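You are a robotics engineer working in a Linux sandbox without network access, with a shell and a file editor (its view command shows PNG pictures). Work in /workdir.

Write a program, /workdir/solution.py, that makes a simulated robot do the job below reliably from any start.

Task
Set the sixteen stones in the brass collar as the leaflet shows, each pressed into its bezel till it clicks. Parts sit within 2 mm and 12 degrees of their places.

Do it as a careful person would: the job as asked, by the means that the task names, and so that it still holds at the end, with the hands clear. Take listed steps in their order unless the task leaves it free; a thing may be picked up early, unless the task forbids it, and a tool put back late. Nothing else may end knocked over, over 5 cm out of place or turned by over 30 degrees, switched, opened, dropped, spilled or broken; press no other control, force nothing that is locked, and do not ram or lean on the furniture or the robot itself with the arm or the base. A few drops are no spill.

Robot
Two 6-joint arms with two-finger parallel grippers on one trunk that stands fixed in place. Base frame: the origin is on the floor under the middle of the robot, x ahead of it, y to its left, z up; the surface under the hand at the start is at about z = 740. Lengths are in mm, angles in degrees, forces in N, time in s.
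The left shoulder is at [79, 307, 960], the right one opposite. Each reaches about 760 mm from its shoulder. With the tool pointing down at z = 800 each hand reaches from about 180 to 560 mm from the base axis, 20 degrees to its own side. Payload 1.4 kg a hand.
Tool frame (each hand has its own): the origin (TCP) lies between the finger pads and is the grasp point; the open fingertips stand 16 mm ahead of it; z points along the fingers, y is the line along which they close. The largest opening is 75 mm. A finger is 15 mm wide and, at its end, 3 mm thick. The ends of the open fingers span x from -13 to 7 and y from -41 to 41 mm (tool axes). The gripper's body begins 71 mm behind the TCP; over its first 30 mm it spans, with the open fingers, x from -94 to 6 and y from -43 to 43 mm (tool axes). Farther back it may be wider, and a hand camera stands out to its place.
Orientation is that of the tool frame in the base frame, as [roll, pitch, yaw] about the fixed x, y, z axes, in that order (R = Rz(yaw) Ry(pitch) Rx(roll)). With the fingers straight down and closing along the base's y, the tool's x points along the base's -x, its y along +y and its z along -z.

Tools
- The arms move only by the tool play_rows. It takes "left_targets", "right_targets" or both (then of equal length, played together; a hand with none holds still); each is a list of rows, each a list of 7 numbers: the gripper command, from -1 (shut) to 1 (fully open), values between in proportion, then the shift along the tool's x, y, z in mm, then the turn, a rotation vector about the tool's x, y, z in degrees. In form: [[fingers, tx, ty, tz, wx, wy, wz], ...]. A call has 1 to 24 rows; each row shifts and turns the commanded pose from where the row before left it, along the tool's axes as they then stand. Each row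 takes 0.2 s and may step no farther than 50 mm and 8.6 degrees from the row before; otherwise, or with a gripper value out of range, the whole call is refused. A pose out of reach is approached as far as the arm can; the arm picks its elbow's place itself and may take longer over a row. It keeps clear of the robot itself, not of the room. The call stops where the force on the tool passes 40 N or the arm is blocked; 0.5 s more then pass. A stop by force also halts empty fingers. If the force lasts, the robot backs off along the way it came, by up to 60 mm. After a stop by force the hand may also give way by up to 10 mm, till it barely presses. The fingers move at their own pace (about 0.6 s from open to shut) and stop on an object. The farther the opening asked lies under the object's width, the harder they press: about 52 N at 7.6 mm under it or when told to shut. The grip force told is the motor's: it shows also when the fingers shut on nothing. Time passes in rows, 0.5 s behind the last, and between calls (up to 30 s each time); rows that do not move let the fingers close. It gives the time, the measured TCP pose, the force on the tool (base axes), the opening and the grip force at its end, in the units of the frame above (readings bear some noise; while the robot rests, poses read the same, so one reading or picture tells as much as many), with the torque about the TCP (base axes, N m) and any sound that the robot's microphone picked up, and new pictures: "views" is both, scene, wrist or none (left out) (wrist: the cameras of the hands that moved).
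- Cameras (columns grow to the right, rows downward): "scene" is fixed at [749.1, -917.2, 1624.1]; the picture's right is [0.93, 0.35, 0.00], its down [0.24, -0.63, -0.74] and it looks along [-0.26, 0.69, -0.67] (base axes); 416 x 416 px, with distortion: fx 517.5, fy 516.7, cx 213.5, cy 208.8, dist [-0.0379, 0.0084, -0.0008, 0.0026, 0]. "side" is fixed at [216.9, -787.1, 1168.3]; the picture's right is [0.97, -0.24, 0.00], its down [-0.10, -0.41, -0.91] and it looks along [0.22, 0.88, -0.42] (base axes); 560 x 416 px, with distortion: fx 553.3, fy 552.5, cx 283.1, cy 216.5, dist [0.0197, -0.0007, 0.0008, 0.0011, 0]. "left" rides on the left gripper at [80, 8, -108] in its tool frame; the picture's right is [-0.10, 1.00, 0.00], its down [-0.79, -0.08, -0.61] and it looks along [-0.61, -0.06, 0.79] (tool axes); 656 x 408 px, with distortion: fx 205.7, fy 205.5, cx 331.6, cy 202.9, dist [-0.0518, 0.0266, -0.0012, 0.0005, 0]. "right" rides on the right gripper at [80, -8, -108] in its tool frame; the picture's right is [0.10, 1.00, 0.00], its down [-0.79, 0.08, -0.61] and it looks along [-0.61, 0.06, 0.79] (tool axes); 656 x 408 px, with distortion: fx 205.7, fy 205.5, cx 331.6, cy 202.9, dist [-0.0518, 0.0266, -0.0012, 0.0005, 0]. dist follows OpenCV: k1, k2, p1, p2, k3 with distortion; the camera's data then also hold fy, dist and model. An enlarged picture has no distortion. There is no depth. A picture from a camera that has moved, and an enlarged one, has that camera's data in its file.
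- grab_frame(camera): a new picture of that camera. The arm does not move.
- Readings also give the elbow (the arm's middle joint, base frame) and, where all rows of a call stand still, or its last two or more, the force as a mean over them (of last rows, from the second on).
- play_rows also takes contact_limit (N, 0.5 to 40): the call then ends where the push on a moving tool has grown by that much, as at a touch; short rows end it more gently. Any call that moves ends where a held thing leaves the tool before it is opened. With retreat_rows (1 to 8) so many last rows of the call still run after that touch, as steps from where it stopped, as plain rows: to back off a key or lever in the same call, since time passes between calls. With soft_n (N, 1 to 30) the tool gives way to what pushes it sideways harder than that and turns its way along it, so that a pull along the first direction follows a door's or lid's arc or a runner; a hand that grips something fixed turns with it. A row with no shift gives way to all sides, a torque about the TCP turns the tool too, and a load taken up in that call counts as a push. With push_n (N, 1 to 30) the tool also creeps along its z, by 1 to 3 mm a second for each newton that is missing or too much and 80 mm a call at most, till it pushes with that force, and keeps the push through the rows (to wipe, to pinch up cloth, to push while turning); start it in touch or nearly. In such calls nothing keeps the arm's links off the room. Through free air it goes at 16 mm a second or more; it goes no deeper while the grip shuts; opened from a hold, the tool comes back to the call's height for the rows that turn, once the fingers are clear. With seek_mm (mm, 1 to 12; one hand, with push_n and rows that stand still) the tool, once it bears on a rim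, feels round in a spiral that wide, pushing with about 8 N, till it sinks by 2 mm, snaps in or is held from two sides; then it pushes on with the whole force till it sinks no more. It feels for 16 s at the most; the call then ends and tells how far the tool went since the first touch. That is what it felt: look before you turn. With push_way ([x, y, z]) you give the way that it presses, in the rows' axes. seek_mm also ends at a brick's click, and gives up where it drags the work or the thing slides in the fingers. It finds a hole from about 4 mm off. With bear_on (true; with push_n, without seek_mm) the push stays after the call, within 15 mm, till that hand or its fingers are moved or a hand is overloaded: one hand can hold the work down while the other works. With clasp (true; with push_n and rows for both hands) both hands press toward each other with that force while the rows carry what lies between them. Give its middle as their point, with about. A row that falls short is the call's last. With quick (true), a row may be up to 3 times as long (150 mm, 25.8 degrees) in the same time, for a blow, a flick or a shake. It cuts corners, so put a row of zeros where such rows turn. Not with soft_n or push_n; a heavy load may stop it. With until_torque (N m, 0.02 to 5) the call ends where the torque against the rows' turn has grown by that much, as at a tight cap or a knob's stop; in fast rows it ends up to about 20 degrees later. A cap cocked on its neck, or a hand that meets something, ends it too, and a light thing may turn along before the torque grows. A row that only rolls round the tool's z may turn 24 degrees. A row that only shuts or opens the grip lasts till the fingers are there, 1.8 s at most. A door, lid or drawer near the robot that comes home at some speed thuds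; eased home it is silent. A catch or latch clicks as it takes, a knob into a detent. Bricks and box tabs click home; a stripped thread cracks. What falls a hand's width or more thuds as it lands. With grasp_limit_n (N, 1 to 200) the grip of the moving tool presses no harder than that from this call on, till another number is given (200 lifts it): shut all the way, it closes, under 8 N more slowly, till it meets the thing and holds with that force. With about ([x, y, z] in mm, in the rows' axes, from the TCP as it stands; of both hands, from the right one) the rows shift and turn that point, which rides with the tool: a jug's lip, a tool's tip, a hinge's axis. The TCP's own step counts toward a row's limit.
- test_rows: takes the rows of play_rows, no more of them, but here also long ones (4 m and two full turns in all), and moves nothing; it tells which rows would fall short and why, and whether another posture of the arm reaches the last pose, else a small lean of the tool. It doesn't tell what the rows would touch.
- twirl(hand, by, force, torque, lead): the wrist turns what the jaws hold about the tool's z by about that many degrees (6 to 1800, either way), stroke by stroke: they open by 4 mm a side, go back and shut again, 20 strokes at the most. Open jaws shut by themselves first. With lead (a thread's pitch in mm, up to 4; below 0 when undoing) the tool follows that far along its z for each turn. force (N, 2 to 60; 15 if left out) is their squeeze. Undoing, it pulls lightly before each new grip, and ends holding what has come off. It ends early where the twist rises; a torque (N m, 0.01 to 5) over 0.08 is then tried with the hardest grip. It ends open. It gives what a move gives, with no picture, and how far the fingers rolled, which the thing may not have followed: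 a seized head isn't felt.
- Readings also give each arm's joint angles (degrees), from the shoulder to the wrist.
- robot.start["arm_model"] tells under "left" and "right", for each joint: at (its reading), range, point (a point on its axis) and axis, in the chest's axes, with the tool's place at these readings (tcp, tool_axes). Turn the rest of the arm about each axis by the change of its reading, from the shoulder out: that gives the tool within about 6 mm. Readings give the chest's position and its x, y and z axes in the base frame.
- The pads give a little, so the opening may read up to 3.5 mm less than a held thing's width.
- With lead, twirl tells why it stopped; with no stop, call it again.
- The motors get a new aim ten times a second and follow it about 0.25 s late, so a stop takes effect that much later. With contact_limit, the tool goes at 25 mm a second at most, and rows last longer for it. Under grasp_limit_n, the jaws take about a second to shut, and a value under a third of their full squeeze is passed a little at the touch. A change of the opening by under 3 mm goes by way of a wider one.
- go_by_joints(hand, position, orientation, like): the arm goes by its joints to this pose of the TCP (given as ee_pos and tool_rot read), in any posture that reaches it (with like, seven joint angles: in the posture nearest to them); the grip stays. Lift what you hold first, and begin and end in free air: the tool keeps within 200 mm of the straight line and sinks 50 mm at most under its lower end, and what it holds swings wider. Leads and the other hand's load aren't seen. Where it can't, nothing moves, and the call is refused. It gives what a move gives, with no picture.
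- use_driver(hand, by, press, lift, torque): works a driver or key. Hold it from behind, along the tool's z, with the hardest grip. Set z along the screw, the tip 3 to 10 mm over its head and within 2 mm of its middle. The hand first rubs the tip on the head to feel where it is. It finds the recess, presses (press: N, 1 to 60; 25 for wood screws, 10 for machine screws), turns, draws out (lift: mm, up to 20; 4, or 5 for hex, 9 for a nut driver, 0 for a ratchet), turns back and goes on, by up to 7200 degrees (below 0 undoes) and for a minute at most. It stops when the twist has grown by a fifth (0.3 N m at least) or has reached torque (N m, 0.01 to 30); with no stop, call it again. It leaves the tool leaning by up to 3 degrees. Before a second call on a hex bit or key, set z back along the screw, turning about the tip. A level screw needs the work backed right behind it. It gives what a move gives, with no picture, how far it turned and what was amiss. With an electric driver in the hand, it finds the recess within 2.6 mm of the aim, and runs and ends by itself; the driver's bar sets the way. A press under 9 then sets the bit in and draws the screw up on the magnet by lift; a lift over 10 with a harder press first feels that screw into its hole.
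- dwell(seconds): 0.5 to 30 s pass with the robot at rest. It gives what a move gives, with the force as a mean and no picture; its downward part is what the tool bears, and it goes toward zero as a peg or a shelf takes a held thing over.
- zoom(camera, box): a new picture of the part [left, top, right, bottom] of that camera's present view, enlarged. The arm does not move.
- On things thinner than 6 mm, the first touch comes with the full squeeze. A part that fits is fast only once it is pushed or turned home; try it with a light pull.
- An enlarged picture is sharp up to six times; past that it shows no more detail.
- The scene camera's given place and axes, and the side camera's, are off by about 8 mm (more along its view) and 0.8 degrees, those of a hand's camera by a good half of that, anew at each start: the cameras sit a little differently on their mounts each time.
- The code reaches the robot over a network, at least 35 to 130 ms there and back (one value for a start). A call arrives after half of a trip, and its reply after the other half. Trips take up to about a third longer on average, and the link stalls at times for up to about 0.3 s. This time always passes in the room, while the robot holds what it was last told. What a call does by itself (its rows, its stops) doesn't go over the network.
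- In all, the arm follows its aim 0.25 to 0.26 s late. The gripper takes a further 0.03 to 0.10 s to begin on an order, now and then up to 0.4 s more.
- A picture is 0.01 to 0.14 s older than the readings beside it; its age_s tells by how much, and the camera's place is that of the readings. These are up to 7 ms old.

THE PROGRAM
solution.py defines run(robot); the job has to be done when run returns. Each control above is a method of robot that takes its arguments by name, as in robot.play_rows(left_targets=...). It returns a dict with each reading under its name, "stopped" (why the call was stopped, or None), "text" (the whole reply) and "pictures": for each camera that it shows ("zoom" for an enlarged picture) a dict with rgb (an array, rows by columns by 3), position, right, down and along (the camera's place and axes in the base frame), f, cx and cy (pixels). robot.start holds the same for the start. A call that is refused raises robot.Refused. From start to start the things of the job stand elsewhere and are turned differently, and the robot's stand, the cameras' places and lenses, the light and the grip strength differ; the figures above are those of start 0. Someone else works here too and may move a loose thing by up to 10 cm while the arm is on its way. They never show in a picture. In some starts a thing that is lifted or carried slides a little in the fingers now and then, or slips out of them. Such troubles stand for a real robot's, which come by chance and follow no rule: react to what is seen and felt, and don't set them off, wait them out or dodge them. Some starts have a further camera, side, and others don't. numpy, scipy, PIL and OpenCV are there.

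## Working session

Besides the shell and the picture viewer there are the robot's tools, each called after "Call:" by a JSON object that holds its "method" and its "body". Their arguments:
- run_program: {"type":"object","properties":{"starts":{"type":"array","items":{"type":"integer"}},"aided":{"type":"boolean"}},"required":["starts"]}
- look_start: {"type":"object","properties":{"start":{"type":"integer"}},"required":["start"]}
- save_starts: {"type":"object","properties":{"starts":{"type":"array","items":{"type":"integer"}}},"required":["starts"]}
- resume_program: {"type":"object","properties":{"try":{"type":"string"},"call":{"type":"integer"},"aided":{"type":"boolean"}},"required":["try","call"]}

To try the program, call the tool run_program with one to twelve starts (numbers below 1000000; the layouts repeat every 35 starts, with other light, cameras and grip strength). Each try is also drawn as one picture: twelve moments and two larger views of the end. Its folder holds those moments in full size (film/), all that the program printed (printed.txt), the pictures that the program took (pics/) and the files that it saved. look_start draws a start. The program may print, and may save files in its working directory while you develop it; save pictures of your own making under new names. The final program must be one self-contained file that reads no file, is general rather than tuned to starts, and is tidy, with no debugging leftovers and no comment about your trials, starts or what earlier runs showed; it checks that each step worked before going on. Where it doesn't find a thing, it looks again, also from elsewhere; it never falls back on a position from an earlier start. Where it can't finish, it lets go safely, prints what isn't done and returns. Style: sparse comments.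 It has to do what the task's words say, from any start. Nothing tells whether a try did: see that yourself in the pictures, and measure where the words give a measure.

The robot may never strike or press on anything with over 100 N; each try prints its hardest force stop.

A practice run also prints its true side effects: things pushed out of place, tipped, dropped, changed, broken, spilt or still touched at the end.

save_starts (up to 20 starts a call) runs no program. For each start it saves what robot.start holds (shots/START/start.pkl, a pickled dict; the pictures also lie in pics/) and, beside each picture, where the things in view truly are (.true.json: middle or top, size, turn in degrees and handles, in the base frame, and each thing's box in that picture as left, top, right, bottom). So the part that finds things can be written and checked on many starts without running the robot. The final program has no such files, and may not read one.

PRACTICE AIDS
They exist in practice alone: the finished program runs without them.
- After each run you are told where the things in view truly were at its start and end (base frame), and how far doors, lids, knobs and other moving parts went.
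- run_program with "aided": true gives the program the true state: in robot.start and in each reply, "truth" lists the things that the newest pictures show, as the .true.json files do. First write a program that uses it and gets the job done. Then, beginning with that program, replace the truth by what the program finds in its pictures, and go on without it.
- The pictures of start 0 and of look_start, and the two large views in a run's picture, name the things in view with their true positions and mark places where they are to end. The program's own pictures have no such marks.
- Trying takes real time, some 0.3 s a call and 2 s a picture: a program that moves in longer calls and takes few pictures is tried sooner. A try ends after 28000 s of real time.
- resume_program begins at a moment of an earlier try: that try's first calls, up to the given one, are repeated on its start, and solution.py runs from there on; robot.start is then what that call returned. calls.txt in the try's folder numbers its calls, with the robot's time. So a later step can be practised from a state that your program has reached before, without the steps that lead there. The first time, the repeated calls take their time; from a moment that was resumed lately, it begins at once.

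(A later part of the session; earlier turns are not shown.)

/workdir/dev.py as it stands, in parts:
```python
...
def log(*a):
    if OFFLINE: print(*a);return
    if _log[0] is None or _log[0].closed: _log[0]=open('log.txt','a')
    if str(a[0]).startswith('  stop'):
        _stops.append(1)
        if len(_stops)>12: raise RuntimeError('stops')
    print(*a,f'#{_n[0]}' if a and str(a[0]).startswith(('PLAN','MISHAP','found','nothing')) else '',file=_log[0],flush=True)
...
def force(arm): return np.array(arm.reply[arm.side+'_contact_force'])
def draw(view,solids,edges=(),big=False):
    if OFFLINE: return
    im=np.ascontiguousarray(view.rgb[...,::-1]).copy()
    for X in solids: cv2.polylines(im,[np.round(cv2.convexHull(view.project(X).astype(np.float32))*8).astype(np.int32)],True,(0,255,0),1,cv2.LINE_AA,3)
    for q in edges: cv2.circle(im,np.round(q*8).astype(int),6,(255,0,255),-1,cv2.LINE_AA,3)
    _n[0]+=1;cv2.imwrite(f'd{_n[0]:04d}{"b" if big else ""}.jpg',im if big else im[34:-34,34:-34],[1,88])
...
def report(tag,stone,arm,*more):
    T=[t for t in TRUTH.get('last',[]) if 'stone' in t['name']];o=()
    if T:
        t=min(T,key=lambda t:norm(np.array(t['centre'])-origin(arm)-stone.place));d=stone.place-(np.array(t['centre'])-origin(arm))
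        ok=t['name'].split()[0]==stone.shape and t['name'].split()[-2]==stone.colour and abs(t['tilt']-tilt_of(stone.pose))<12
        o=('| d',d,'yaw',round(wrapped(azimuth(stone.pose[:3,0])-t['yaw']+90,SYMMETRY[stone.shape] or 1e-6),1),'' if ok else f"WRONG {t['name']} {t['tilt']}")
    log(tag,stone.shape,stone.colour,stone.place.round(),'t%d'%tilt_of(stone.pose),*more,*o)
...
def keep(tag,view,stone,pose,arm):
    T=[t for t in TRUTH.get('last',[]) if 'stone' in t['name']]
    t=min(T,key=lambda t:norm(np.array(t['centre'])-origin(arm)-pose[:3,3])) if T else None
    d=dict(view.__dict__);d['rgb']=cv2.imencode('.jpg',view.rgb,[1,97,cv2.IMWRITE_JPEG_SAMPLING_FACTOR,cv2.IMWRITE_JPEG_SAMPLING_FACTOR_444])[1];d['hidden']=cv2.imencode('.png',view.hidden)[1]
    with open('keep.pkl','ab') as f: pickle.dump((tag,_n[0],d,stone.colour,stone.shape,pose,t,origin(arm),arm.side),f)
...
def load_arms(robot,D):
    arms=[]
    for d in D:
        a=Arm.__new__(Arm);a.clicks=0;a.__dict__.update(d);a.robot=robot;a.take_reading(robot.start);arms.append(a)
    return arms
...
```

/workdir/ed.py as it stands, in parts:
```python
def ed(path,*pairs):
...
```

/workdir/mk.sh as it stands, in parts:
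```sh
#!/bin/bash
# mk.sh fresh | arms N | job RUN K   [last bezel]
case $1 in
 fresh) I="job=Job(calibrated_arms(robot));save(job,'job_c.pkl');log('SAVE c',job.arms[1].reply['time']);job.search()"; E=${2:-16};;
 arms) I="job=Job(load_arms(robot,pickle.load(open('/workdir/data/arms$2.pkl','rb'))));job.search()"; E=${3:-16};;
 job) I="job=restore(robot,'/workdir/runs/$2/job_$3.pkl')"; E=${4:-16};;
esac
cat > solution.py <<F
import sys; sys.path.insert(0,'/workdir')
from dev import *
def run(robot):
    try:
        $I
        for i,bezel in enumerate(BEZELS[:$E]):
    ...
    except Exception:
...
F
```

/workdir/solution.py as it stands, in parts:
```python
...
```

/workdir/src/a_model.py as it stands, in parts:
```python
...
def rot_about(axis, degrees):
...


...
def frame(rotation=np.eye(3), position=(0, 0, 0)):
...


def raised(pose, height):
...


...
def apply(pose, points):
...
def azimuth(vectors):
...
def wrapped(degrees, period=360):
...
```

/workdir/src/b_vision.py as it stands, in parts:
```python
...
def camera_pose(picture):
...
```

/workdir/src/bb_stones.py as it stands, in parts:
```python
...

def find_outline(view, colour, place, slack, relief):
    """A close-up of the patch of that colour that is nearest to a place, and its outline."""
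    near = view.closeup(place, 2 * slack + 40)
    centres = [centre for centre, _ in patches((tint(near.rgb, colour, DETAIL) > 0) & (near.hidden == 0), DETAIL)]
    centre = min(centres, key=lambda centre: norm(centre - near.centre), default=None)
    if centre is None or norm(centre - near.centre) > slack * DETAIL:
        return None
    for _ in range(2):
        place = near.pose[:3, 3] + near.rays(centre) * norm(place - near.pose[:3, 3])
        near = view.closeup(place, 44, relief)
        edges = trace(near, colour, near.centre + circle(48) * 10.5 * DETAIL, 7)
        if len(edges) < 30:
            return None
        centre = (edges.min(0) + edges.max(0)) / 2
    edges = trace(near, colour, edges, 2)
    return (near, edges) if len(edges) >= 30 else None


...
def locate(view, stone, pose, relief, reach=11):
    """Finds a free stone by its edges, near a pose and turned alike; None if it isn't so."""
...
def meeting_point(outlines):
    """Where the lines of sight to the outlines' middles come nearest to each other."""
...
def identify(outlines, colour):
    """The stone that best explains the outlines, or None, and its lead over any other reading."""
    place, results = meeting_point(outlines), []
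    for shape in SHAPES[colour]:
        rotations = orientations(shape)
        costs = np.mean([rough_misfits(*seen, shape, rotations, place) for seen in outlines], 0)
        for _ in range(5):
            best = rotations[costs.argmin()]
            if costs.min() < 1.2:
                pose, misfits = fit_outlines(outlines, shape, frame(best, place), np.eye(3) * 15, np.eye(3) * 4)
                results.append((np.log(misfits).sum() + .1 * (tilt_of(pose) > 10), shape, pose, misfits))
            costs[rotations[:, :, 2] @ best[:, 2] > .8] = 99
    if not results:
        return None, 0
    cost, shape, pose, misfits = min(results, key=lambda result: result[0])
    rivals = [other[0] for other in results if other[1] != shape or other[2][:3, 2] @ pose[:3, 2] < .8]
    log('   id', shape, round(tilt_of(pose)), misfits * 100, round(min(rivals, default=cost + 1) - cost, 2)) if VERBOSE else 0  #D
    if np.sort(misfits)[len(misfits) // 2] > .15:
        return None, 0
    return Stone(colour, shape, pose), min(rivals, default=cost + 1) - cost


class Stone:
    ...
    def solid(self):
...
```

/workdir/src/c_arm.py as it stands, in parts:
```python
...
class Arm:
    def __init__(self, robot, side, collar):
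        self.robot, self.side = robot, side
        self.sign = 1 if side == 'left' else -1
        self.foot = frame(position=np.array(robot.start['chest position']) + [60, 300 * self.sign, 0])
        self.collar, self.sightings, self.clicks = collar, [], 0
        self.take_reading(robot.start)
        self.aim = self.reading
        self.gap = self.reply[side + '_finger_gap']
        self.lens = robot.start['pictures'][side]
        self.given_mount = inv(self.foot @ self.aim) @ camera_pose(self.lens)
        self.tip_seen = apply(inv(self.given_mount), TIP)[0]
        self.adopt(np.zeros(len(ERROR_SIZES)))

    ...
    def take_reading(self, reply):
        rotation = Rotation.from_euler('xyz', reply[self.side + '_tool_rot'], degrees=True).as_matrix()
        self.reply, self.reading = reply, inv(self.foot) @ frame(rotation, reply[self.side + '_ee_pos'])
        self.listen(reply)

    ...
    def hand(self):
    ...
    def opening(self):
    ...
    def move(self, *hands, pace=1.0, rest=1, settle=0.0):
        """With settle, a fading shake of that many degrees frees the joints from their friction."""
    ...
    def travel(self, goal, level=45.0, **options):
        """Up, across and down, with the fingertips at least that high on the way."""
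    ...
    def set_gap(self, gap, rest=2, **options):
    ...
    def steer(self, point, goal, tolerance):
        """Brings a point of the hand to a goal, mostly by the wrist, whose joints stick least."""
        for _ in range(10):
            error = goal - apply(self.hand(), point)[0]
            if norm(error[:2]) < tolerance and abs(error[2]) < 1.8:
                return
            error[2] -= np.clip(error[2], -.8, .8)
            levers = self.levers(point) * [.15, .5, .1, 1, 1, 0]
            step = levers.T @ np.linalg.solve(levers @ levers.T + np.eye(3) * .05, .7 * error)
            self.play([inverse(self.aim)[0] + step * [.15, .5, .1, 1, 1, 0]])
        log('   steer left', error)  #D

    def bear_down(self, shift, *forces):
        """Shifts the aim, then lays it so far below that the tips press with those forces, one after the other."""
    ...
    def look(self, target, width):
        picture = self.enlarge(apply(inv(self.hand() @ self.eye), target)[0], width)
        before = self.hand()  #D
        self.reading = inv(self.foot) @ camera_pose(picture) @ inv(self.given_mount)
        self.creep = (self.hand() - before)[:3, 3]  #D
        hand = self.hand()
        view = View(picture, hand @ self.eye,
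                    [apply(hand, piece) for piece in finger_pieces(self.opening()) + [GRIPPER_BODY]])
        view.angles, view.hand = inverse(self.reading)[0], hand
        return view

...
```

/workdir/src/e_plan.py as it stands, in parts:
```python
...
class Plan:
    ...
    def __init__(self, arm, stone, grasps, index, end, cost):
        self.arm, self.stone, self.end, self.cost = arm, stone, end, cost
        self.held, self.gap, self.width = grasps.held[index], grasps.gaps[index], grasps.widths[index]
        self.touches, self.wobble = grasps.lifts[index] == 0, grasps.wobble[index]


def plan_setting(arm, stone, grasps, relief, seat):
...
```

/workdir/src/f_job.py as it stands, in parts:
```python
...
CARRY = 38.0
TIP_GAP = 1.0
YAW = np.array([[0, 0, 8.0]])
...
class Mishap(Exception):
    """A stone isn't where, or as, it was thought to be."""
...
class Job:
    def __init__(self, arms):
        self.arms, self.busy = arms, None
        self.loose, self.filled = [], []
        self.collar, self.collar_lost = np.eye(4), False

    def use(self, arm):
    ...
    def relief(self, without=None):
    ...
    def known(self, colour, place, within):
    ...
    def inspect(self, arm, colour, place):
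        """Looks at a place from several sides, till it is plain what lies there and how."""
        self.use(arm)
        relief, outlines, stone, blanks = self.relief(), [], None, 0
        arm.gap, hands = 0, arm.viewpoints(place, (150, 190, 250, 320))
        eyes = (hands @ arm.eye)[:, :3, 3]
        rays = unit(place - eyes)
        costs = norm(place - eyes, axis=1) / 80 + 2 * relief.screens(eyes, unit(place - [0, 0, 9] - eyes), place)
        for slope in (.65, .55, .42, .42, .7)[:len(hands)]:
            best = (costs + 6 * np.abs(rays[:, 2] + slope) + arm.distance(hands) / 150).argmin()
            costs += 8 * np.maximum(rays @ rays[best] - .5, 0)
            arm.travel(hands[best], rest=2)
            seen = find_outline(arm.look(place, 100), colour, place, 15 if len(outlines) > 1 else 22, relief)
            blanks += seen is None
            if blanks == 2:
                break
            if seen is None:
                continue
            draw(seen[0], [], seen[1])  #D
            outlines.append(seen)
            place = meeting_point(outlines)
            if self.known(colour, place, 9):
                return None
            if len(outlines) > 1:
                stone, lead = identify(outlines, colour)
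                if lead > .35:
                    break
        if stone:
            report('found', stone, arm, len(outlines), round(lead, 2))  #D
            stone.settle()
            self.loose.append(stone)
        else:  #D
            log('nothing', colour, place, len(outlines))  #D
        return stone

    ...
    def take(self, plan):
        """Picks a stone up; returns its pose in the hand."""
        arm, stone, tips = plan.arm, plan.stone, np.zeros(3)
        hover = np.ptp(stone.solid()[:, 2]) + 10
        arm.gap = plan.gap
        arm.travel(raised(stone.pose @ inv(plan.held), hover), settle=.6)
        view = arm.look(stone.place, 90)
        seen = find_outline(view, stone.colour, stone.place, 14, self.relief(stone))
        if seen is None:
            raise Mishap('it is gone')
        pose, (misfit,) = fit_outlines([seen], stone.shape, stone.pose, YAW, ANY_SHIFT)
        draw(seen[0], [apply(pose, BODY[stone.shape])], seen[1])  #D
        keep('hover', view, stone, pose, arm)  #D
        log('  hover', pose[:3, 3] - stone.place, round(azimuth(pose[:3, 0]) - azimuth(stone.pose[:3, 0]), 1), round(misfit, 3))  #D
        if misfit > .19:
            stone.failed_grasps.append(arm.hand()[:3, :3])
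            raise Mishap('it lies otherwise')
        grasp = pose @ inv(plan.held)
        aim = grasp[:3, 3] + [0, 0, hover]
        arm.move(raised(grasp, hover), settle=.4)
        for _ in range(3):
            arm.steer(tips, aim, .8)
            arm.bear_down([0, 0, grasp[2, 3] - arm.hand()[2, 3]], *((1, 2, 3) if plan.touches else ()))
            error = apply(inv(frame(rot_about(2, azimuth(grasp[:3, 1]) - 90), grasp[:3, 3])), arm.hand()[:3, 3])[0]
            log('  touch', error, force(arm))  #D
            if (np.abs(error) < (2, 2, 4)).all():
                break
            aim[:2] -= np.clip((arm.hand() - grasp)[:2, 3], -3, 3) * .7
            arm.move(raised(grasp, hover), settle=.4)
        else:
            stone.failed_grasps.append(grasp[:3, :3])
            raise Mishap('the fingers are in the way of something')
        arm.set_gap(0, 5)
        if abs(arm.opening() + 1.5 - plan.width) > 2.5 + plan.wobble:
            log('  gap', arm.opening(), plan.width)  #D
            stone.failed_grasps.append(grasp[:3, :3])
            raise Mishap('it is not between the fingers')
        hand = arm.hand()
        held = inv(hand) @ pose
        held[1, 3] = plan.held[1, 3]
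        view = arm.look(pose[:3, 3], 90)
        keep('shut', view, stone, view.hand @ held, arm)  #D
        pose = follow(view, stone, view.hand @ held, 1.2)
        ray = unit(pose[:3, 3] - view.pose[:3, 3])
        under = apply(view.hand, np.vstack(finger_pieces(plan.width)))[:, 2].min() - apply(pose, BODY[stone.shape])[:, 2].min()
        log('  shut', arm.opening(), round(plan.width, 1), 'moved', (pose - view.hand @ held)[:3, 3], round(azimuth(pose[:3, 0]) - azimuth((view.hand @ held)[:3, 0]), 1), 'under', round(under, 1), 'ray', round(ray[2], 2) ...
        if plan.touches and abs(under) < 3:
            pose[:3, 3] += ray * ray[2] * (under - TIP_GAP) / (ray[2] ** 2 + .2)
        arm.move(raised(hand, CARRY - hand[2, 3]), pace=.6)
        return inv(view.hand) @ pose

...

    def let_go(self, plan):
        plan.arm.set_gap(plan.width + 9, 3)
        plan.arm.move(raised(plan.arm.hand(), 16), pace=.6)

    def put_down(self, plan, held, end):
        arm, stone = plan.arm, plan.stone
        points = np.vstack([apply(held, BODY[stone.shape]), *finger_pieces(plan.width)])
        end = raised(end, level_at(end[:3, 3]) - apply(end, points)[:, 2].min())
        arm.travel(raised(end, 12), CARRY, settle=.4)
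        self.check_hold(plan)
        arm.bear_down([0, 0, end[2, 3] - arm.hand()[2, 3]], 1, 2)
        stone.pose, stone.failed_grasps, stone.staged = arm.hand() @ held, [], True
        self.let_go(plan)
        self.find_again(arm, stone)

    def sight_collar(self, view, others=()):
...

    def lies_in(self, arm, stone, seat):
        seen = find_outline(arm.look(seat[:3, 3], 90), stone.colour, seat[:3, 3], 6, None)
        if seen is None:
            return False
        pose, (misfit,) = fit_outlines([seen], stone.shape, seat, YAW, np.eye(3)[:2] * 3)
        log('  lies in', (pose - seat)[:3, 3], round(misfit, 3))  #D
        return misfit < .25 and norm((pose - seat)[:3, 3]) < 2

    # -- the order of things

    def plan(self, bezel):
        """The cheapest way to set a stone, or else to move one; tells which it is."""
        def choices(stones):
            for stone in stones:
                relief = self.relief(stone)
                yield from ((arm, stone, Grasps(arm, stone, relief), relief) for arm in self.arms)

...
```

Call:
{"method": "run_program", "body": {"starts": [0]}}

```text
start 0: the program ran to its end; ended at 19 s after 29 calls; force stops 0; side effects: none; picture: runs/029_start0/film.png
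truly, at the start (base frame, mm): small round red stone middle [421.0, 13.0, 758.0], turned 63.0 degrees; square blue stone middle [355.0, -68.0, 746.0], turned 75.0 degrees; small round white stone middle [605.0, 203.0, 758.0], turned -115.0 degrees; large round red stone middle [349.0, 38.0, 746.0], turned -17.0 degrees; square blue stone middle [427.0, -249.0, 758.0], turned -64.0 degrees; small round red stone middle [427.0, 63.0, 758.0], turned 106.0 degrees; small round teal stone middle [445.0, 162.0, 758.0], turned -143.0 degrees; oval orange stone middle [374.0, 309.0, 746.0], turned -115.0 degrees; large round teal stone middle [368.0, -202.0, 746.0], turned 43.0 degrees; oval blue stone middle [641.0, -264.0, 758.0], turned 10.0 degrees; teardrop teal stone middle [492.0, 286.0, 758.0], turned -89.0 degrees; oval blue stone middle [466.0, -343.0, 746.0], turned -30.0 degrees; large round teal stone middle [540.0, 307.0, 746.0], turned -95.0 degrees; oval orange stone middle [600.0, -200.0, 758.0], turned 159.0 degrees; small round teal stone middle [523.0, -342.0, 746.0], turned -74.0 degrees; brass collar middle [550.0, 5.0, 754.0], turned -90.0 degrees
truly, at the end (base frame, mm): small round red stone middle [421.0, 13.0, 758.0], turned 63.0 degrees; square blue stone middle [355.0, -68.0, 746.0], turned 75.0 degrees; small round white stone middle [605.0, 203.0, 758.0], turned -115.0 degrees; large round red stone middle [349.0, 38.0, 746.0], turned -17.0 degrees; square blue stone middle [427.0, -249.0, 758.0], turned -64.0 degrees; small round red stone middle [427.0, 63.0, 758.0], turned 106.0 degrees; small round teal stone middle [445.0, 162.0, 758.0], turned -143.0 degrees; oval orange stone middle [374.0, 309.0, 746.0], turned -115.0 degrees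; large round teal stone middle [368.0, -202.0, 746.0], turned 43.0 degrees; oval blue stone middle [641.0, -264.0, 758.0], turned 10.0 degrees; teardrop teal stone middle [492.0, 286.0, 758.0], turned -89.0 degrees; oval blue stone middle [466.0, -343.0, 746.0], turned -30.0 degrees; large round teal stone middle [540.0, 307.0, 746.0], turned -95.0 degrees; oval orange stone middle [600.0, -200.0, 758.0], turned 159.0 degrees; small round teal stone middle [523.0, -342.0, 746.0], turned -74.0 degrees; brass collar middle [550.0, 5.0, 754.0], turned -90.0 degrees
```

```bash
cd /workdir && cat runs/029_start0/log.txt
```

```text
[  0.74  12.3  116.04  41.87   1.51  -6.37] [  0.69  12.28 116.01  41.87   1.52  -6.47] [-0.23 -0.28 -0.19] [-0.7, 12.2, 0.0, 116.1, 41.9, 91.5, 6.4] [0.0, 0.1, 960.1] 
[  0.52  12.21 116.13  41.84   1.61  -3.53] [  0.55  12.21 116.05  41.88   1.6   -3.53] [-0.42  0.09 -0.28] [-0.6, 12.2, 0.0, 116.1, 41.9, 91.6, 3.5] [0.0, 0.1, 960.1] 
[  0.56  12.27 116.07  41.88   1.63  -0.73] [  0.58  12.25 116.06  41.86   1.64  -0.7 ] [-0.2   0.19 -0.09] [-0.6, 12.2, 0.0, 116.1, 41.9, 91.6, 0.7] [0.0, 0.1, 960.1] 
[  0.64  12.27 116.09  41.87   1.6    2.31] [  0.66  12.29 116.06  41.83   1.61   2.34] [-0.33  0.15  0.05] [-0.6, 12.2, 0.0, 116.1, 41.9, 91.6, -2.3] [0.0, 0.1, 960.1] 
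[  0.79  12.29 116.08  41.83   1.56   5.51] [  0.73  12.24 116.09  41.81   1.61   5.58] [-0.13 -0.09 -0.18] [-0.8, 12.2, 0.0, 116.1, 41.9, 91.6, -5.5] [0.0, 0.1, 960.1] 
[  0.79  12.32 116.04  41.9    1.59   8.38] [  0.76  12.33 116.05  41.81   1.62   8.38] [-0.32 -0.03  0.08] [-0.8, 12.3, 0.0, 116.0, 41.9, 91.6, -8.4] [0.0, 0.1, 960.1] 
[  0.57  12.31 115.97  42.12   1.66  11.13] [  0.62  12.27 116.02  42.01   1.66  11.21] [-0.12  0.39  0.06] [-0.6, 12.3, 0.0, 116.0, 42.1, 91.6, -11.2] [0.0, 0.1, 960.1] 
[  0.59  12.29 115.99  42.1    1.61  11.44] [  0.69  12.26 116.01  42.01   1.64  11.53] [-0.2   0.76 -0.02] [-0.6, 12.2, 0.0, 116.0, 42.1, 91.6, -11.5] [0.0, 0.1, 960.1] 
[  0.61  12.28 116.12  42.31   1.57  11.48] [  0.65  12.27 116.06  42.35   1.62  11.47] [-0.15  0.41 -0.22] [-0.6, 12.3, 0.0, 116.0, 42.4, 91.6, -11.5] [0.0, 0.1, 960.1] 
[  0.64  12.24 116.11  42.45   1.58  11.5 ] [  0.69  12.25 116.05  42.48   1.61  11.51] [-0.17  0.41 -0.15] [-0.7, 12.2, 0.0, 116.0, 42.6, 91.6, -11.5] [0.0, 0.1, 960.1] 
[  0.56  12.26 116.06  42.97   1.66  11.64] [  0.6   12.28 115.98  43.     1.64  11.7 ] [-0.3   0.27 -0.14] [-0.6, 12.3, 0.0, 116.0, 43.1, 91.6, -11.7] [0.0, 0.1, 960.1] 
[  0.49  12.22 116.08  43.29   1.61  11.78] [  0.51  12.29 116.01  43.28   1.69  11.69] [-0.29  0.32  0.1 ] [-0.5, 12.2, 0.0, 116.0, 43.4, 91.7, -11.8] [0.0, 0.1, 960.1] 
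[  0.63  12.2  116.01  43.38   1.62  11.72] [  0.69  12.28 115.94  43.36   1.61  11.76] [-0.29  0.38  0.19] [-0.7, 12.2, 0.0, 116.0, 43.4, 91.6, -11.7] [0.0, 0.1, 960.1] 
[  0.75  12.26 116.02  43.63   1.58  11.75] [  0.78  12.3  115.95  43.63   1.61  11.76] [-0.27  0.29 -0.05] [-0.8, 12.2, 0.0, 116.0, 43.7, 91.6, -11.8] [0.0, 0.1, 960.1] 
```

```bash
cd /workdir && cat st.py && python st.py 027 && cat ed.py lg.sh
```

```text
import sys,glob,re
import numpy as np
np.set_printoptions(suppress=True,precision=1,linewidth=200)
for d in sorted(glob.glob('runs/'+sys.argv[1]+'*'),key=lambda d:int(d.split('start')[1])):
    try: L=open(d+'/log.txt').read().split('\n')
    except Exception: print(d,'no log');continue
    c=lambda s:sum(s in l for l in L)
    mis=[l.split('MISHAP ')[1].strip().replace('it ','').replace('the ','') for l in L if 'MISHAP' in l]
    end=[l for l in L if l.strip()][-1]
    print(d[5:],'snap',c('heard: snap'),'plans',c('PLAN'),'relay',c(' relay '),'over',c('  over'),'search',c('search '),'nothing',c('nothing'),'WRONG',c('WRONG'),'stop',c('  stop'),'other',sum('heard' in l and 'snap' not in l for l in L),'|',end[:90],mis if mis else '')
027_start0 snap 5 plans 9 relay 3 over 17 search 18 nothing 76 WRONG 4 stop 0 other 0 | dev.Trouble: no hand can get at a small white stone at -26 degrees ['is gone #77', 'has missed its bezel #88', 'is gone #101', 'is gone #153']
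027_start2 snap 16 plans 21 relay 4 over 43 search 1 nothing 0 WRONG 2 stop 0 other 0 | DONE 1458.9  ['has missed its bezel #53', 'lies otherwise #56', 'is not between fingers #60', 'lies otherwise #65']
027_start3 snap 3 plans 18 relay 14 over 11 search 1 nothing 0 WRONG 0 stop 0 other 0 | dev.Trouble: the oval blue stone at -18 degrees will not go in ['fingers are in way of something #52', 'fingers are in way of something #68', 'is gone #70', 'is gone #72', 'is gone #74', 'is gone #76', 'is gone #78', 'is gone #80', 'is gone #82', 'is gone #84', 'is gone #86', 'is gone #88', 'is gone #90', 'is gone #92', 'is gone #94']
027_start4 snap 4 plans 20 relay 13 over 25 search 9 nothing 8 WRONG 1 stop 0 other 0 | dev.Trouble: the small white stone at 26 degrees will not go in ['is gone #108', 'is gone #117', 'is gone #135', 'is gone #143', 'is gone #152', 'is gone #161', 'is gone #163', 'is gone #165', 'is gone #167', 'is gone #169', 'is gone #171', 'is gone #173', 'is gone #175', 'is gone #177']
027_start5 snap 16 plans 23 relay 4 over 54 search 2 nothing 1 WRONG 0 stop 0 other 0 | DONE 1547.5  ['is gone #73', 'is gone #104', 'lies otherwise #175', 'is gone #198']
027_start7 snap 16 plans 21 relay 3 over 62 search 3 nothing 1 WRONG 0 stop 0 other 0 | DONE 1576.9  ['is gone #143', 'lies otherwise #182']
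027_start8 snap 16 plans 19 relay 1 over 56 search 3 nothing 1 WRONG 0 stop 0 other 0 | DONE 1446.8  ['is gone #141']
027_start11 snap 5 plans 7 relay 2 over 12 search 9 nothing 43 WRONG 0 stop 0 other 0 | dev.Trouble: no hand can get at a small white stone at -26 degrees ['fingers are in way of something #78']
027_start13 snap 5 plans 20 relay 15 over 13 search 1 nothing 0 WRONG 0 stop 0 other 0 | dev.Trouble: the small white stone at -26 degrees will not go in ['is gone #81', 'is gone #83', 'is gone #85', 'is gone #87', 'is gone #89', 'is gone #91', 'is gone #93', 'is gone #95', 'is gone #97', 'is gone #99', 'is gone #101', 'is gone #103', 'is gone #105', 'is gone #107']
027_start24 snap 3 plans 18 relay 14 over 19 search 1 nothing 0 WRONG 0 stop 0 other 0 | dev.Trouble: the oval blue stone at -18 degrees will not go in ['is gone #89', 'is gone #92', 'is gone #95', 'is gone #98', 'is gone #101', 'is gone #104', 'is gone #107', 'is gone #110', 'is gone #113', 'is gone #116', 'is gone #119', 'is gone #122', 'is gone #125']
027_start26 snap 16 plans 18 relay 2 over 63 search 1 nothing 0 WRONG 1 stop 0 other 0 | DONE 1468.0  
027_start29 snap 16 plans 26 relay 6 over 43 search 3 nothing 1 WRONG 0 stop 0 other 0 | DONE 1569.0  ['fingers are in way of something #36', 'fingers are in way of something #42', 'is gone #102', 'is gone #177', 'lies otherwise #180', 'fingers are in way of something #197']
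def ed(path,*pairs):
    s=open('/workdir/'+path).read()
    for a,b in zip(pairs[::2],pairs[1::2]):
        if isinstance(a,tuple):
            i=s.index(a[0]);j=s.index(a[1],i) if a[1] else len(s);s=s[:i]+b+s[j:]
        else:
            assert s.count(a)==1,(s.count(a),a);s=s.replace(a,b)
    open('/workdir/'+path,'w').write(s)
#!/bin/bash
# lg.sh run pattern before after
grep -v -e '^SAVE' runs/$1/log.txt | sed 's/ stone at / /; s/ degrees//; s/creep.*//; s/  */ /g' | grep -m1 -B$3 -A$4 -e "$2" | cut -c1-${5:-150}
```

```bash
cd /workdir && ./lg.sh 027_start3 'in the way' 5 1; echo; ./lg.sh 027_start29 'in the way' 5 9; echo; grep -h -B4 'in the way' runs/027_start29/log.txt | tail -5 | cut -c1-150; echo; ./lg.sh 027_start2 'missed' 14 18; echo;  ./lg.sh 027_start0 'missed' 14 10
```

```text
PLAN oval blue 18 right direct [ -44. -155. 6.] (52, 30)->(0, 30) held [-4.7 0. -4.2] gap 30 cost 2.2 tilt 0->0 t 428.3 #51
 hover [ 0.6 -1. 0.5] -0.1 0.073 
 touch [-0. 2. -1.] [-6.1 -2.3 3. ] 
 touch [-2.1 -0.8 -0.3] [3.5 1.7 2.7] 
 touch [-0.7 2.2 -0.4] [3.5 1.5 3.2] 
MISHAP the fingers are in the way of something #52
found oval blue [ -44. -155. 7.] t0 2 0.97 | d [-2.2 -1.4 1. ] yaw -0.6 #54

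PLAN teardrop teal 0 left relay [-175. 25. 1.] (-18, 37)->(15, -18) held [-15.5 -1.8 -5. ] gap 28 cost 6.2 tilt 55->12 t 327.0 #35
 hover [-1.6 0.1 2.4] 2.6 0.096 
 touch [-2.8 0.1 -0.5] [-1.7 1.7 3.5] 
 touch [ 2.8 -0.6 3.1] [-5. 1.7 6.6] 
 touch [-2.3 0.2 -0.4] [-0.7 0.7 2.8] 
MISHAP the fingers are in the way of something #36
found teardrop teal [-179. 24. -1.] t48 5 0.25 | d [-6.3 -0.2 -1.8] yaw 153.2 #41
PLAN teardrop teal 0 left relay [-179. 24. 1.] (-20, 12)->(30, -28) held [-16.2 -1.9 -9.7] gap 28 cost 5.1 tilt 48->13 t 394.6 #41
 hover [3. 2. 4.] 3.3 0.117 
 touch [-2. 0.5 -1.9] [ 1.5 -2.2 2.6] 
 touch [ 3. -0.9 6.1] [-2.8 0.5 5.4] 
 touch [-2.2 0.9 -1.8] [-2.5 1.5 1.4] 
MISHAP the fingers are in the way of something #42
found teardrop teal [-175. 25. 3.] t54 4 0.36 | d [-2. 1.6 1.8] yaw 153.0 #46
PLAN teardrop teal 0 left relay [-175. 25. 1.] (1, 37)->(30, -18) held [-11.8 -1.3 -7.6] gap 37 cost 12.4 tilt 54->1 t 453.4 #46

  hover [-0.7  0.2  0.7] 2.6 0.075 
  touch [-4.9  0.5 -2.2] [0.3 0.8 4.9] 
  touch [ 2.4 -0.7 -0.6] [-1.  -0.4  2.2] 
  touch [-4.5 -0.1 -1.9] [0.9 0.6 0.8] 
MISHAP the fingers are in the way of something #197

 err [-0.4 -0. -2. ] -0.0 fix [-1. -0.7 1.2] [ 0.2 0.1 -0. ] 
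 drop large red [-79. -1. 18.] t0 | d [-1.6 0.3 2.2] yaw 0.0 
 lies large red [-79. -1. 9.] t0 [0] | d [-1. 0.3 -0.3] yaw -0.0 
 heard: snap 
 press [-1.1 0.8 -0.5] [-1.7 -0.8 7.1] 
PLAN oval blue 18 left direct [-165. -146. 6.] (-46, 22)->(0, 22) held [-4.1 0. -4.8] gap 30 cost 1.3 tilt 0->0 t 465.2 #48
 hover [0.2 2.1 5.5] -1.0 0.087 
 touch [-1.9 -0.4 -1.4] [-1.6 2.5 3.1] 
 shut 13.7 14.0 moved [ 0.3 -0.9 1.4] 0.0 under -2.8 ray -0.52 [3.9 6.4] 
 over [ 0.1 -0.2 0.1] [5.8 5.7] [387. 2.3] 
 err [ 0.1 -0. -1.9] -0.4 fix [-0.3 0.3 1.3] [0. 0.2 0.1] 
 drop oval blue [-107. 35. 18.] t0 | d [1.6 2.1 0.3] yaw -2.4 WRONG oval blue stone 28 
 lies oval blue [-107. 35. 9.] t0 [38] | d [-2.3 0.1 -1.2] yaw 14.1 WRONG oval blue stone 38 
 press [-7.6 -4.8 -8. ] [-1.4 -0.4 6. ] 
MISHAP it has missed its bezel #53
found oval blue [-107. 40. 12.] t39 2 0.38 | d [-2. 2.5 1.9] yaw -0.0 #55
PLAN oval blue 18 left relay [-107. 40. 12.] (-98, 2)->(-90, 43) held [-5.1 0. -4.8] gap 38 cost 4.4 tilt 40->1 t 522.5 #55
 hover [ 4.8 10.2 15.3] 4.8 0.205 
MISHAP it lies otherwise #56
found oval blue [-104. 42. 14.] t36 3 0.71 | d [0.9 5.3 3.7] yaw -3.5 #59
PLAN oval blue 18 right relay [-104. 42. 14.] (77, 37)->(90, 2) held [-4.4 0. -7.2] gap 38 cost 3.0 tilt 36->1 t 548.0 #59
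 hover [-2.6 -5.8 -1.6] 2.0 0.158 
 touch [-2.4 1.8 -1.8] [1.6 0.3 2. ] 
 touch [-0.8 0.5 -1.8] [-2.7 -2. 2.2] 
 gap 25.8 21.53471486249724 
MISHAP it is not between the fingers #60
found oval blue [-110. 34. 12.] t21 4 0.6 | d [-1.3 0.4 2.9] yaw 1.6 #64
PLAN oval blue 18 left relay [-110. 34. 12.] (-86, 30)->(-90, 49) held [-4.4 0.1 -2.5] gap 38 cost 5.5 tilt 22->3 t 606.5 #64
 hover [1.1 5.8 0.9] 6.7 0.192 
MISHAP it lies otherwise #65
found oval blue [-106. 39. 18.] t13 3 0.47 | d [2.7 5.4 8.7] yaw 13.3 #68
PLAN oval blue 18 left relay [-106. 39. 18.] (15, 2)->(0, 2) held [-6.2 -0.3 -7.1] gap 31 cost 3.2 tilt 14->14 t 643.9 #68
 hover [-10. -4.5 3.3] 344.5 0.114 

 hover [ 0.6 -3.7 2.2] 0.9 0.099 
 touch [ 0.8 0.9 -0.5] [ 9.9 -0.3 3. ] 
 shut 13.5 15.0 moved [-0.5 -1.3 -1.8] 0.0 under 0.6 ray -0.6 [5.8 3.5] 
 over [-0.4 -0.2 -0.2] [5.4 6. ] [320. 2.5] 
 err [ 1.2 -0.5 -0.1] 0.0 fix [0.8 0.8 2.4] [-0.4 -0.2 0.1] 
 steer left [-1. 0.4 -1. ] 
 over [-0.5 -0.2 -0.3] [5.5 5.1] [337. 2.4] 
 err [-1.5 0.7 -1.9] 0.0 fix [0.5 0.6 2. ] [-0.3 -0.1 0.1] 
 over [-0.4 -0.2 -0.2] [5.5 4.9] [337. 2.7] 
 err [-0.3 -0.4 -1.3] -0.0 fix [0.6 0.8 2. ] [-0.3 -0.1 0.1] 
 drop small white [-69. -33. 18.] t0 | d [-1.3 2. 3.3] yaw 0.0 
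 lies small white [-70. -33. 9.] t0 [24] | d [-1.5 1.6 -0.5] yaw 0.0 WRONG small round white stone 24 
 press [ 0.4 -1.8 1.1] [ 1.8 -0.9 8.1] 
 lies in [1.2 0.1 0. ] 0.267 
MISHAP it has missed its bezel #88
nothing white [-67.3 -33. 12.1] 5 #93
search 0 {'white'} t 717.8 
nothing white [-73. -91.5 6. ] 0 #93
nothing white [-95.6 -69.1 6. ] 0 #93
nothing white [-68.4 -35.7 11.6] 5 #98
search 1 {'white'} t 779.9 
nothing white [-69.8 -93.1 6. ] 0 #98
found small white [-63. -43. 9.] t159 3 0.56 | d [ 6.2 -7.9 -0.5] yaw 0.0 WRONG small round white stone 19 #101
PLAN small white -26 right relay [-63. -43. 9.] (29, 57)->(-240, -36) held [-1.8 -0. -2.9] gap 31 cost 17.7 tilt 159->108 t 810.3 #101
MISHAP it is gone #101
```

```bash
cd /workdir && cat tmp/t16.py tmp/rv.py; cat pic.py; ls data; ls runs/027_start4 | grep -v '^d0' | head -30; ls runs/027_start4/pics | wc -l; du -sh runs; df -h /workdir | tail -1
```

```text
from rv import *
from multiprocessing import Pool
D=pickle.load(open('/workdir/data/insp.pkl','rb'))
if len(sys.argv)>1: D=[d for d in D if sys.argv[1] in d[1]['name']]
relief=Relief(CUPS+LINKS)
def one(d):
    cv2.setNumThreads(1)
    n,t,p,vs=d;w=t['name'].split();shape,col=w[0],w[-2];O=[];ims=[];place=p+[2,-2,0];stone=None;lead=0
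    for v in vs[:5]:
        v.rgb=cv2.imdecode(v.rgb,1);v.hidden=cv2.imdecode(v.hidden,0)
        s=find_outline(v,col,place,15 if len(O)>1 else 22,relief)
        if s is None: continue
        O.append(s);place=meeting_point(O)
        if len(O)>1:
            stone,lead=identify(O,col)
            if lead>.35: break
    if stone is None: return n,t,'none',len(O),0,[],[show(*[o[0],[],o[1]],f'{n} none') for o in O]
    ok=stone.shape==shape and abs(tilt_of(stone.pose)-t['tilt'])<12 and norm(stone.place-p)<9
    m=fit_outlines(O,stone.shape,stone.pose,np.eye(3)*15,np.eye(3)*4)[1]
    return n,t,'ok' if ok else f'bad {stone.shape} {tilt_of(stone.pose):.0f} {norm(stone.place-p):.0f}',len(O),lead,m,[show(o[0],[],o[1],f'{n} {x:.2f}') for o,x in zip(O,m) if x>.13 or not ok]
with Pool(2) as P: Rs=P.map(one,D)
for r in Rs:
    if r[2]!='ok' or r[4]<.35: print(r[0],r[1]['name'],r[1]['tilt'],*r[2:4],round(r[4],2))
for c in SHAPES:
    m=np.concatenate([r[5] for r in Rs if c in r[1]['name']]+[[]]);l=[r[4] for r in Rs if c in r[1]['name']]
    if len(m): print(c,len(l),'views',len(m),'misfit',np.percentile(m,[50,80,95])*100,'>.13:',(m>.13).sum(),'lead',np.percentile(l,[10,50])*10)
ims=[i[40:-40,40:-40] if 0 else cv2.resize(i,None,fx=.66,fy=.66) for r in Rs for i in r[6]]
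if ims: cv2.imwrite('/workdir/tmp/a.png',sheet(ims[:36],6))
import sys; sys.path.insert(0,'/workdir')
import os,json; os.environ['OFF']='1'
from dev import *
import dev
from tools_sheet import sheet
class R: pass
def job_of(run,i=None):
    d=glob.glob('/workdir/runs/'+run)[0];fs=sorted(glob.glob(d+'/job_[0-9]*.pkl'),key=lambda f:int(f.split('_')[-1][:-4]));f=fs[-1] if i is None else d+f'/job_{i}.pkl'
    loose,filled,collar,D,busy,_=pickle.load(open(f,'rb'));arms=[]
    for x in D:
        a=Arm.__new__(Arm);a.__dict__.update(x);a.reply={};arms.append(a)
    job=Job(arms);job.loose,job.filled,job.collar=loose,[BEZELS[i] for i in filled],collar;return job
def view_at(run,t,arm,gap,k=0):
    d=glob.glob('/workdir/runs/'+run)[0]
    Z=[float(l.split()[1]) for l in open(d+'/calls.txt') if l.split()[-1]=='zoom']
    F=sorted(glob.glob(d+'/pics/*zoom.png'),key=lambda f:int(f.split('/')[-1].split('_')[0]));Z=Z[-len(F):]
    f=F[next(i for i,z in enumerate(Z) if z>t+.3)+k];pic=json.load(open(f[:-3]+'json'));pic['rgb']=cv2.imread(f)[...,::-1].copy()
    arm.enlarge=lambda *a:pic;arm.reply={arm.side+'_finger_gap':gap};return arm.look(np.zeros(3),100)
def show(view,solids=(),edges=(),text=''):
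    im=np.ascontiguousarray(view.rgb[...,::-1]).copy();im[view.hidden>0]=im[view.hidden>0]//2+np.uint8([90,0,0])
    for X,c in zip(solids,[(0,255,0),(0,0,255)]): cv2.polylines(im,[np.round(cv2.convexHull(view.project(X).astype(np.float32))*8).astype(np.int32)],True,c,1,cv2.LINE_AA,3)
    for q in edges: cv2.circle(im,np.round(q*8).astype(int),6,(255,0,255),-1,cv2.LINE_AA,3)
    cv2.putText(im,text,(3,14),0,.45,(0,255,0),1);return im
import sys,re,glob,cv2,json
from tools_sheet import sheet
# pic.py cols scale run:time[:k] ...   zooms at or after the given sim time
ims=[]
for a in sys.argv[3:]:
    run,t,*k=a.split(':');d=glob.glob('runs/'+run)[0]
    Z=[float(l.split()[1]) for l in open(d+'/calls.txt') if l.split()[-1]=='zoom']
    F=sorted(glob.glob(d+'/pics/*zoom.png'),key=lambda f:int(f.split('/')[-1].split('_')[0]));Z=Z[-len(F):]
    i=next(i for i,z in enumerate(Z) if z>float(t)+.3)
    for j in range(int(k[0]) if k else 1):
        im=cv2.imread(F[i+j]);im=cv2.resize(im,None,fx=float(sys.argv[2]),fy=float(sys.argv[2]),interpolation=cv2.INTER_AREA);cv2.putText(im,f'{run} {Z[i+j]}',(3,14),0,.5,(0,255,0),1);ims.append(im)
cv2.imwrite('tmp/a.png',sheet(ims,int(sys.argv[1])))
arms0.pkl
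arms1.pkl
arms13.pkl
arms24.pkl
arms26.pkl
arms29.pkl
arms4.pkl
arms8.pkl
arms9.pkl
ba.pkl
collars.pkl
colviews.pkl
insp.pkl
kin0.pkl
kin24.pkl
kin5.pkl
look24.pkl
low.pkl
set1.pkl
set13.pkl
set24.pkl
set26.pkl
set29.pkl
set4.pkl
set8.pkl
set9.pkl
stiff.pkl
top8.pkl
calls.txt
film
film.png
job_0.pkl
job_1.pkl
job_2.pkl
job_3.pkl
job_4.pkl
job_c.pkl
keep.pkl
log.txt
pics
printed.txt
solution.py
490
2.5G	runs
/dev/vda        252G  4.9G   77G   6% /
```

```bash
cd /workdir && python - <<'F'
from ed import ed
ed('src/c_arm.py',
"self.collar, self.sightings, self.clicks = collar, [], 0\n",
"self.collar, self.sightings, self.clicks, self.drift = collar, [], 0, np.zeros(3)\n",
"frame(rotation, reply[self.side + '_ee_pos'])","frame(rotation, reply[self.side + '_ee_pos'] + self.drift)",
("        before = self.hand()  #D\n","        hand = self.hand()\n        view"),
"""        reading = inv(self.foot) @ camera_pose(picture) @ inv(self.given_mount)
        self.drift, self.reading = self.drift + (reading - self.reading)[:3, 3], reading
""")
ed('src/e_plan.py',
"        self.touches, self.wobble = grasps.lifts[index] == 0, grasps.wobble[index]\n",
"        self.touches, self.wobble = grasps.lifts[index] == 0, grasps.wobble[index]\n        self.approach = grasps.hands[index, :3, :3]\n")
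ed('src/f_job.py',
"TIP_GAP = 1.0","TIP_GAP = 1.7",
("        relief, outlines, stone, blanks = self.relief(), [], None, 0\n","        arm.gap, hands"),
"        relief, views, glimpses, stone, blanks = self.relief(), [], [], None, 0\n",
("            seen = find_outline(arm.look(place, 100), colour, place, 15 if","        if stone:\n"),
"""            view = arm.look(place, 100)
            keep('insp', view, Stone(colour, 'small', np.eye(4)), frame(position=place), arm)  #D
            seen = find_outline(view, colour, place, 15 if len(views) > 1 else 22)
            blanks += seen is None
            if blanks == 2:
                break
            if seen is None:
                continue
            draw(seen[0], [], seen[1])  #D
            views.append(view), glimpses.append(seen)
            place = meeting_point(glimpses)
            if self.known(colour, place, 9):
                return None
            if len(views) > 1:
                stone, lead = identify([find_outline(view, colour, place, 12, relief) for view in views], colour)
                if lead > .35:
                    break
""",
"report('found', stone, arm, len(outlines), round(lead, 2))","report('found', stone, arm, len(views), round(lead, 2))",
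"log('nothing', colour, place, len(outlines))","log('nothing', colour, place, len(views))",
("        seen = find_outline(view, stone.colour, stone.place, 14, self.relief(stone))","        hand = arm.hand()\n        held = inv(hand) @ pose"),
"""        pose = locate(view, stone, stone.pose, self.relief(stone))
        keep('hover', view, stone, stone.pose if pose is None else pose, arm)  #D
        log('  hover', np.array(locate.quality) * 100, *(() if pose is None else (pose[:3, 3] - stone.place, round(wrapped(azimuth(pose[:3, 0]) - azimuth(stone.pose[:3, 0])), 1))))  #D
        if pose is None:
            raise Mishap('it lies otherwise')
        grasp = pose @ inv(plan.held)
        arm.move(raised(grasp, hover), settle=.4)
        for height in (hover, 4, 4, 4):
            arm.steer(tips, grasp[:3, 3] + [0, 0, height], 1)
            if height == 4:
                arm.bear_down([0, 0, grasp[2, 3] - arm.hand()[2, 3]], *((1, 2, 3) if plan.touches else ()))
                error = apply(inv(frame(rot_about(2, azimuth(grasp[:3, 1]) - 90), grasp[:3, 3])), arm.hand()[:3, 3])[0]
                log('  touch', error, force(arm))  #D
                if (np.abs(error) < (2.2, 2.5, 4)).all():
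                    break
            arm.move(raised(grasp, 4), pace=.6)
            if arm.hand()[2, 3] > grasp[2, 3] + 9:
                raise Mishap('the fingers have met something')
        else:
            raise Mishap('the fingers do not get to their place')
        arm.set_gap(0, 5)
        if abs(arm.opening() + 1.5 - plan.width) > 2.5 + plan.wobble:
            log('  gap', arm.opening(), plan.width)  #D
            raise Mishap('it is not between the fingers')
""",
", 'creep', arm.creep)  #D\n        if plan.touches",")  #D\n        if plan.touches",
", 'creep', arm.creep)  #D\n            self.collar_lost",")  #D\n            self.collar_lost",
"""    def let_go(self, plan):
        plan.arm.set_gap(plan.width + 9, 3)
        plan.arm.move(raised(plan.arm.hand(), 16), pace=.6)
""",
"""    def let_go(self, plan, rise=CARRY):
        plan.arm.set_gap(plan.width + 9, 3)
        plan.arm.move(raised(plan.arm.hand(), rise), pace=.6)
""",
"        self.let_go(plan)\n        stone.pose = seat\n","        self.let_go(plan, 16)\n        stone.pose = seat\n",
("    def lies_in(self","    # -- the order"),
"""    def lies_in(self, arm, stone, seat):
        pose = locate(arm.look(seat[:3, 3], 90), stone, seat, None, 3)
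        log('  lies in', np.array(locate.quality) * 100, None if pose is None else (pose - seat)[:3, 3])  #D
        return pose is not None and norm((pose - seat)[:2, 3]) < 2.5

""",
"                self.let_go(plan)\n                self.find_again","                plan.stone.failed_grasps.append(plan.approach)\n                self.let_go(plan)\n                self.find_again")
ed('src/bb_stones.py',
"def find_outline(view, colour, place, slack, relief):","def find_outline(view, colour, place, slack, relief=None):",
"    place, results = meeting_point(outlines), []\n",
"    outlines, results = list(filter(None, outlines)), []\n    if len(outlines) < 2:\n        return None, 0\n    place = meeting_point(outlines)\n")
ed('dev.py',"a.clicks=0;","a.clicks=0;a.drift=np.zeros(3);")
F
sed -n '/def take/,/def check_hold/p' src/f_job.py
```

```text
    def take(self, plan):
        """Picks a stone up; returns its pose in the hand."""
        arm, stone, tips = plan.arm, plan.stone, np.zeros(3)
        hover = np.ptp(stone.solid()[:, 2]) + 10
        arm.gap = plan.gap
        arm.travel(raised(stone.pose @ inv(plan.held), hover), settle=.6)
        view = arm.look(stone.place, 90)
        pose = locate(view, stone, stone.pose, self.relief(stone))
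        keep('hover', view, stone, stone.pose if pose is None else pose, arm)  #D
        log('  hover', np.array(locate.quality) * 100, *(() if pose is None else (pose[:3, 3] - stone.place, round(wrapped(azimuth(pose[:3, 0]) - azimuth(stone.pose[:3, 0])), 1))))  #D
        if pose is None:
            raise Mishap('it lies otherwise')
        grasp = pose @ inv(plan.held)
        arm.move(raised(grasp, hover), settle=.4)
        for height in (hover, 4, 4, 4):
            arm.steer(tips, grasp[:3, 3] + [0, 0, height], 1)
            if height == 4:
                arm.bear_down([0, 0, grasp[2, 3] - arm.hand()[2, 3]], *((1, 2, 3) if plan.touches else ()))
                error = apply(inv(frame(rot_about(2, azimuth(grasp[:3, 1]) - 90), grasp[:3, 3])), arm.hand()[:3, 3])[0]
                log('  touch', error, force(arm))  #D
                if (np.abs(error) < (2.2, 2.5, 4)).all():
                    break
            arm.move(raised(grasp, 4), pace=.6)
            if arm.hand()[2, 3] > grasp[2, 3] + 9:
                raise Mishap('the fingers have met something')
        else:
            raise Mishap('the fingers do not get to their place')
        arm.set_gap(0, 5)
        if abs(arm.opening() + 1.5 - plan.width) > 2.5 + plan.wobble:
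            log('  gap', arm.opening(), plan.width)  #D
            raise Mishap('it is not between the fingers')
        hand = arm.hand()
        held = inv(hand) @ pose
        held[1, 3] = plan.held[1, 3]
        view = arm.look(pose[:3, 3], 90)
        keep('shut', view, stone, view.hand @ held, arm)  #D
        pose = follow(view, stone, view.hand @ held, 1.2)
        ray = unit(pose[:3, 3] - view.pose[:3, 3])
        under = apply(view.hand, np.vstack(finger_pieces(plan.width)))[:, 2].min() - apply(pose, BODY[stone.shape])[:, 2].min()
        log('  shut', arm.opening(), round(plan.width, 1), 'moved', (pose - view.hand @ held)[:3, 3], round(azimuth(pose[:3, 0]) - azimuth((view.hand @ held)[:3, 0]), 1), 'under', round(under, 1), 'ray', round(ray[2], 2), np.array(follow.quality) * 10)  #D
        if plan.touches and abs(under) < 3:
            pose[:3, 3] += ray * ray[2] * (under - TIP_GAP) / (ray[2] ** 2 + .2)
        arm.move(raised(hand, CARRY - hand[2, 3]), pace=.6)
        return inv(view.hand) @ pose

    def check_hold(self, plan):
```

```bash
cd /workdir && python - <<'F'
from ed import ed
ed('src/f_job.py',
("    def take(self, plan):","        view = arm.look(stone.place, 90)"),
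'''    def reach_round(self, plan, grasp, hover):
        """Lowers the open fingers on both sides of a stone."""
        arm, (x, y, z) = plan.arm, grasp[:3, 3]
        for _ in range(3):
            arm.move(raised(grasp, hover), settle=.4)
            for start, end, forces in ((hover, 4, ()), (4, 0, (1, 2, 3) if plan.touches else ())):
                if arm.hand()[2, 3] < z + start + 5:
                    arm.steer(np.zeros(3), [x, y, z + start], 1.2)
                    arm.bear_down([0, 0, z + end - arm.hand()[2, 3]], *forces)
            error = (arm.hand() - grasp)[:3, 3]
            log('  touch', error @ rot_about(2, azimuth(grasp[:3, 1]) - 90), force(arm))  #D
            if norm(error[:2]) < 2.5 and abs(error[2]) < 4:
                return
        raise Mishap('the fingers do not get round it')

    def take(self, plan):
        """Picks a stone up; returns its pose in the hand."""
        arm, stone = plan.arm, plan.stone
        hover = np.ptp(stone.solid()[:, 2]) + 10
        arm.gap = plan.gap
        arm.travel(raised(stone.pose @ inv(plan.held), hover), settle=.6)
''',
("        grasp = pose @ inv(plan.held)\n","        arm.set_gap(0, 5)\n        if abs"),
"        self.reach_round(plan, pose @ inv(plan.held), hover)\n")
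ed('src/c_arm.py',
"""            if norm(error[:2]) < tolerance and abs(error[2]) < 1.8:
                return
""",
"""            if norm(error[:2]) < tolerance and abs(error[2]) < 1.8:
                return
            if norm((self.aim - self.reading)[:3, 3]) > 12:
                break
""")
F
./mk.sh fresh
```

```text
(no output)
```

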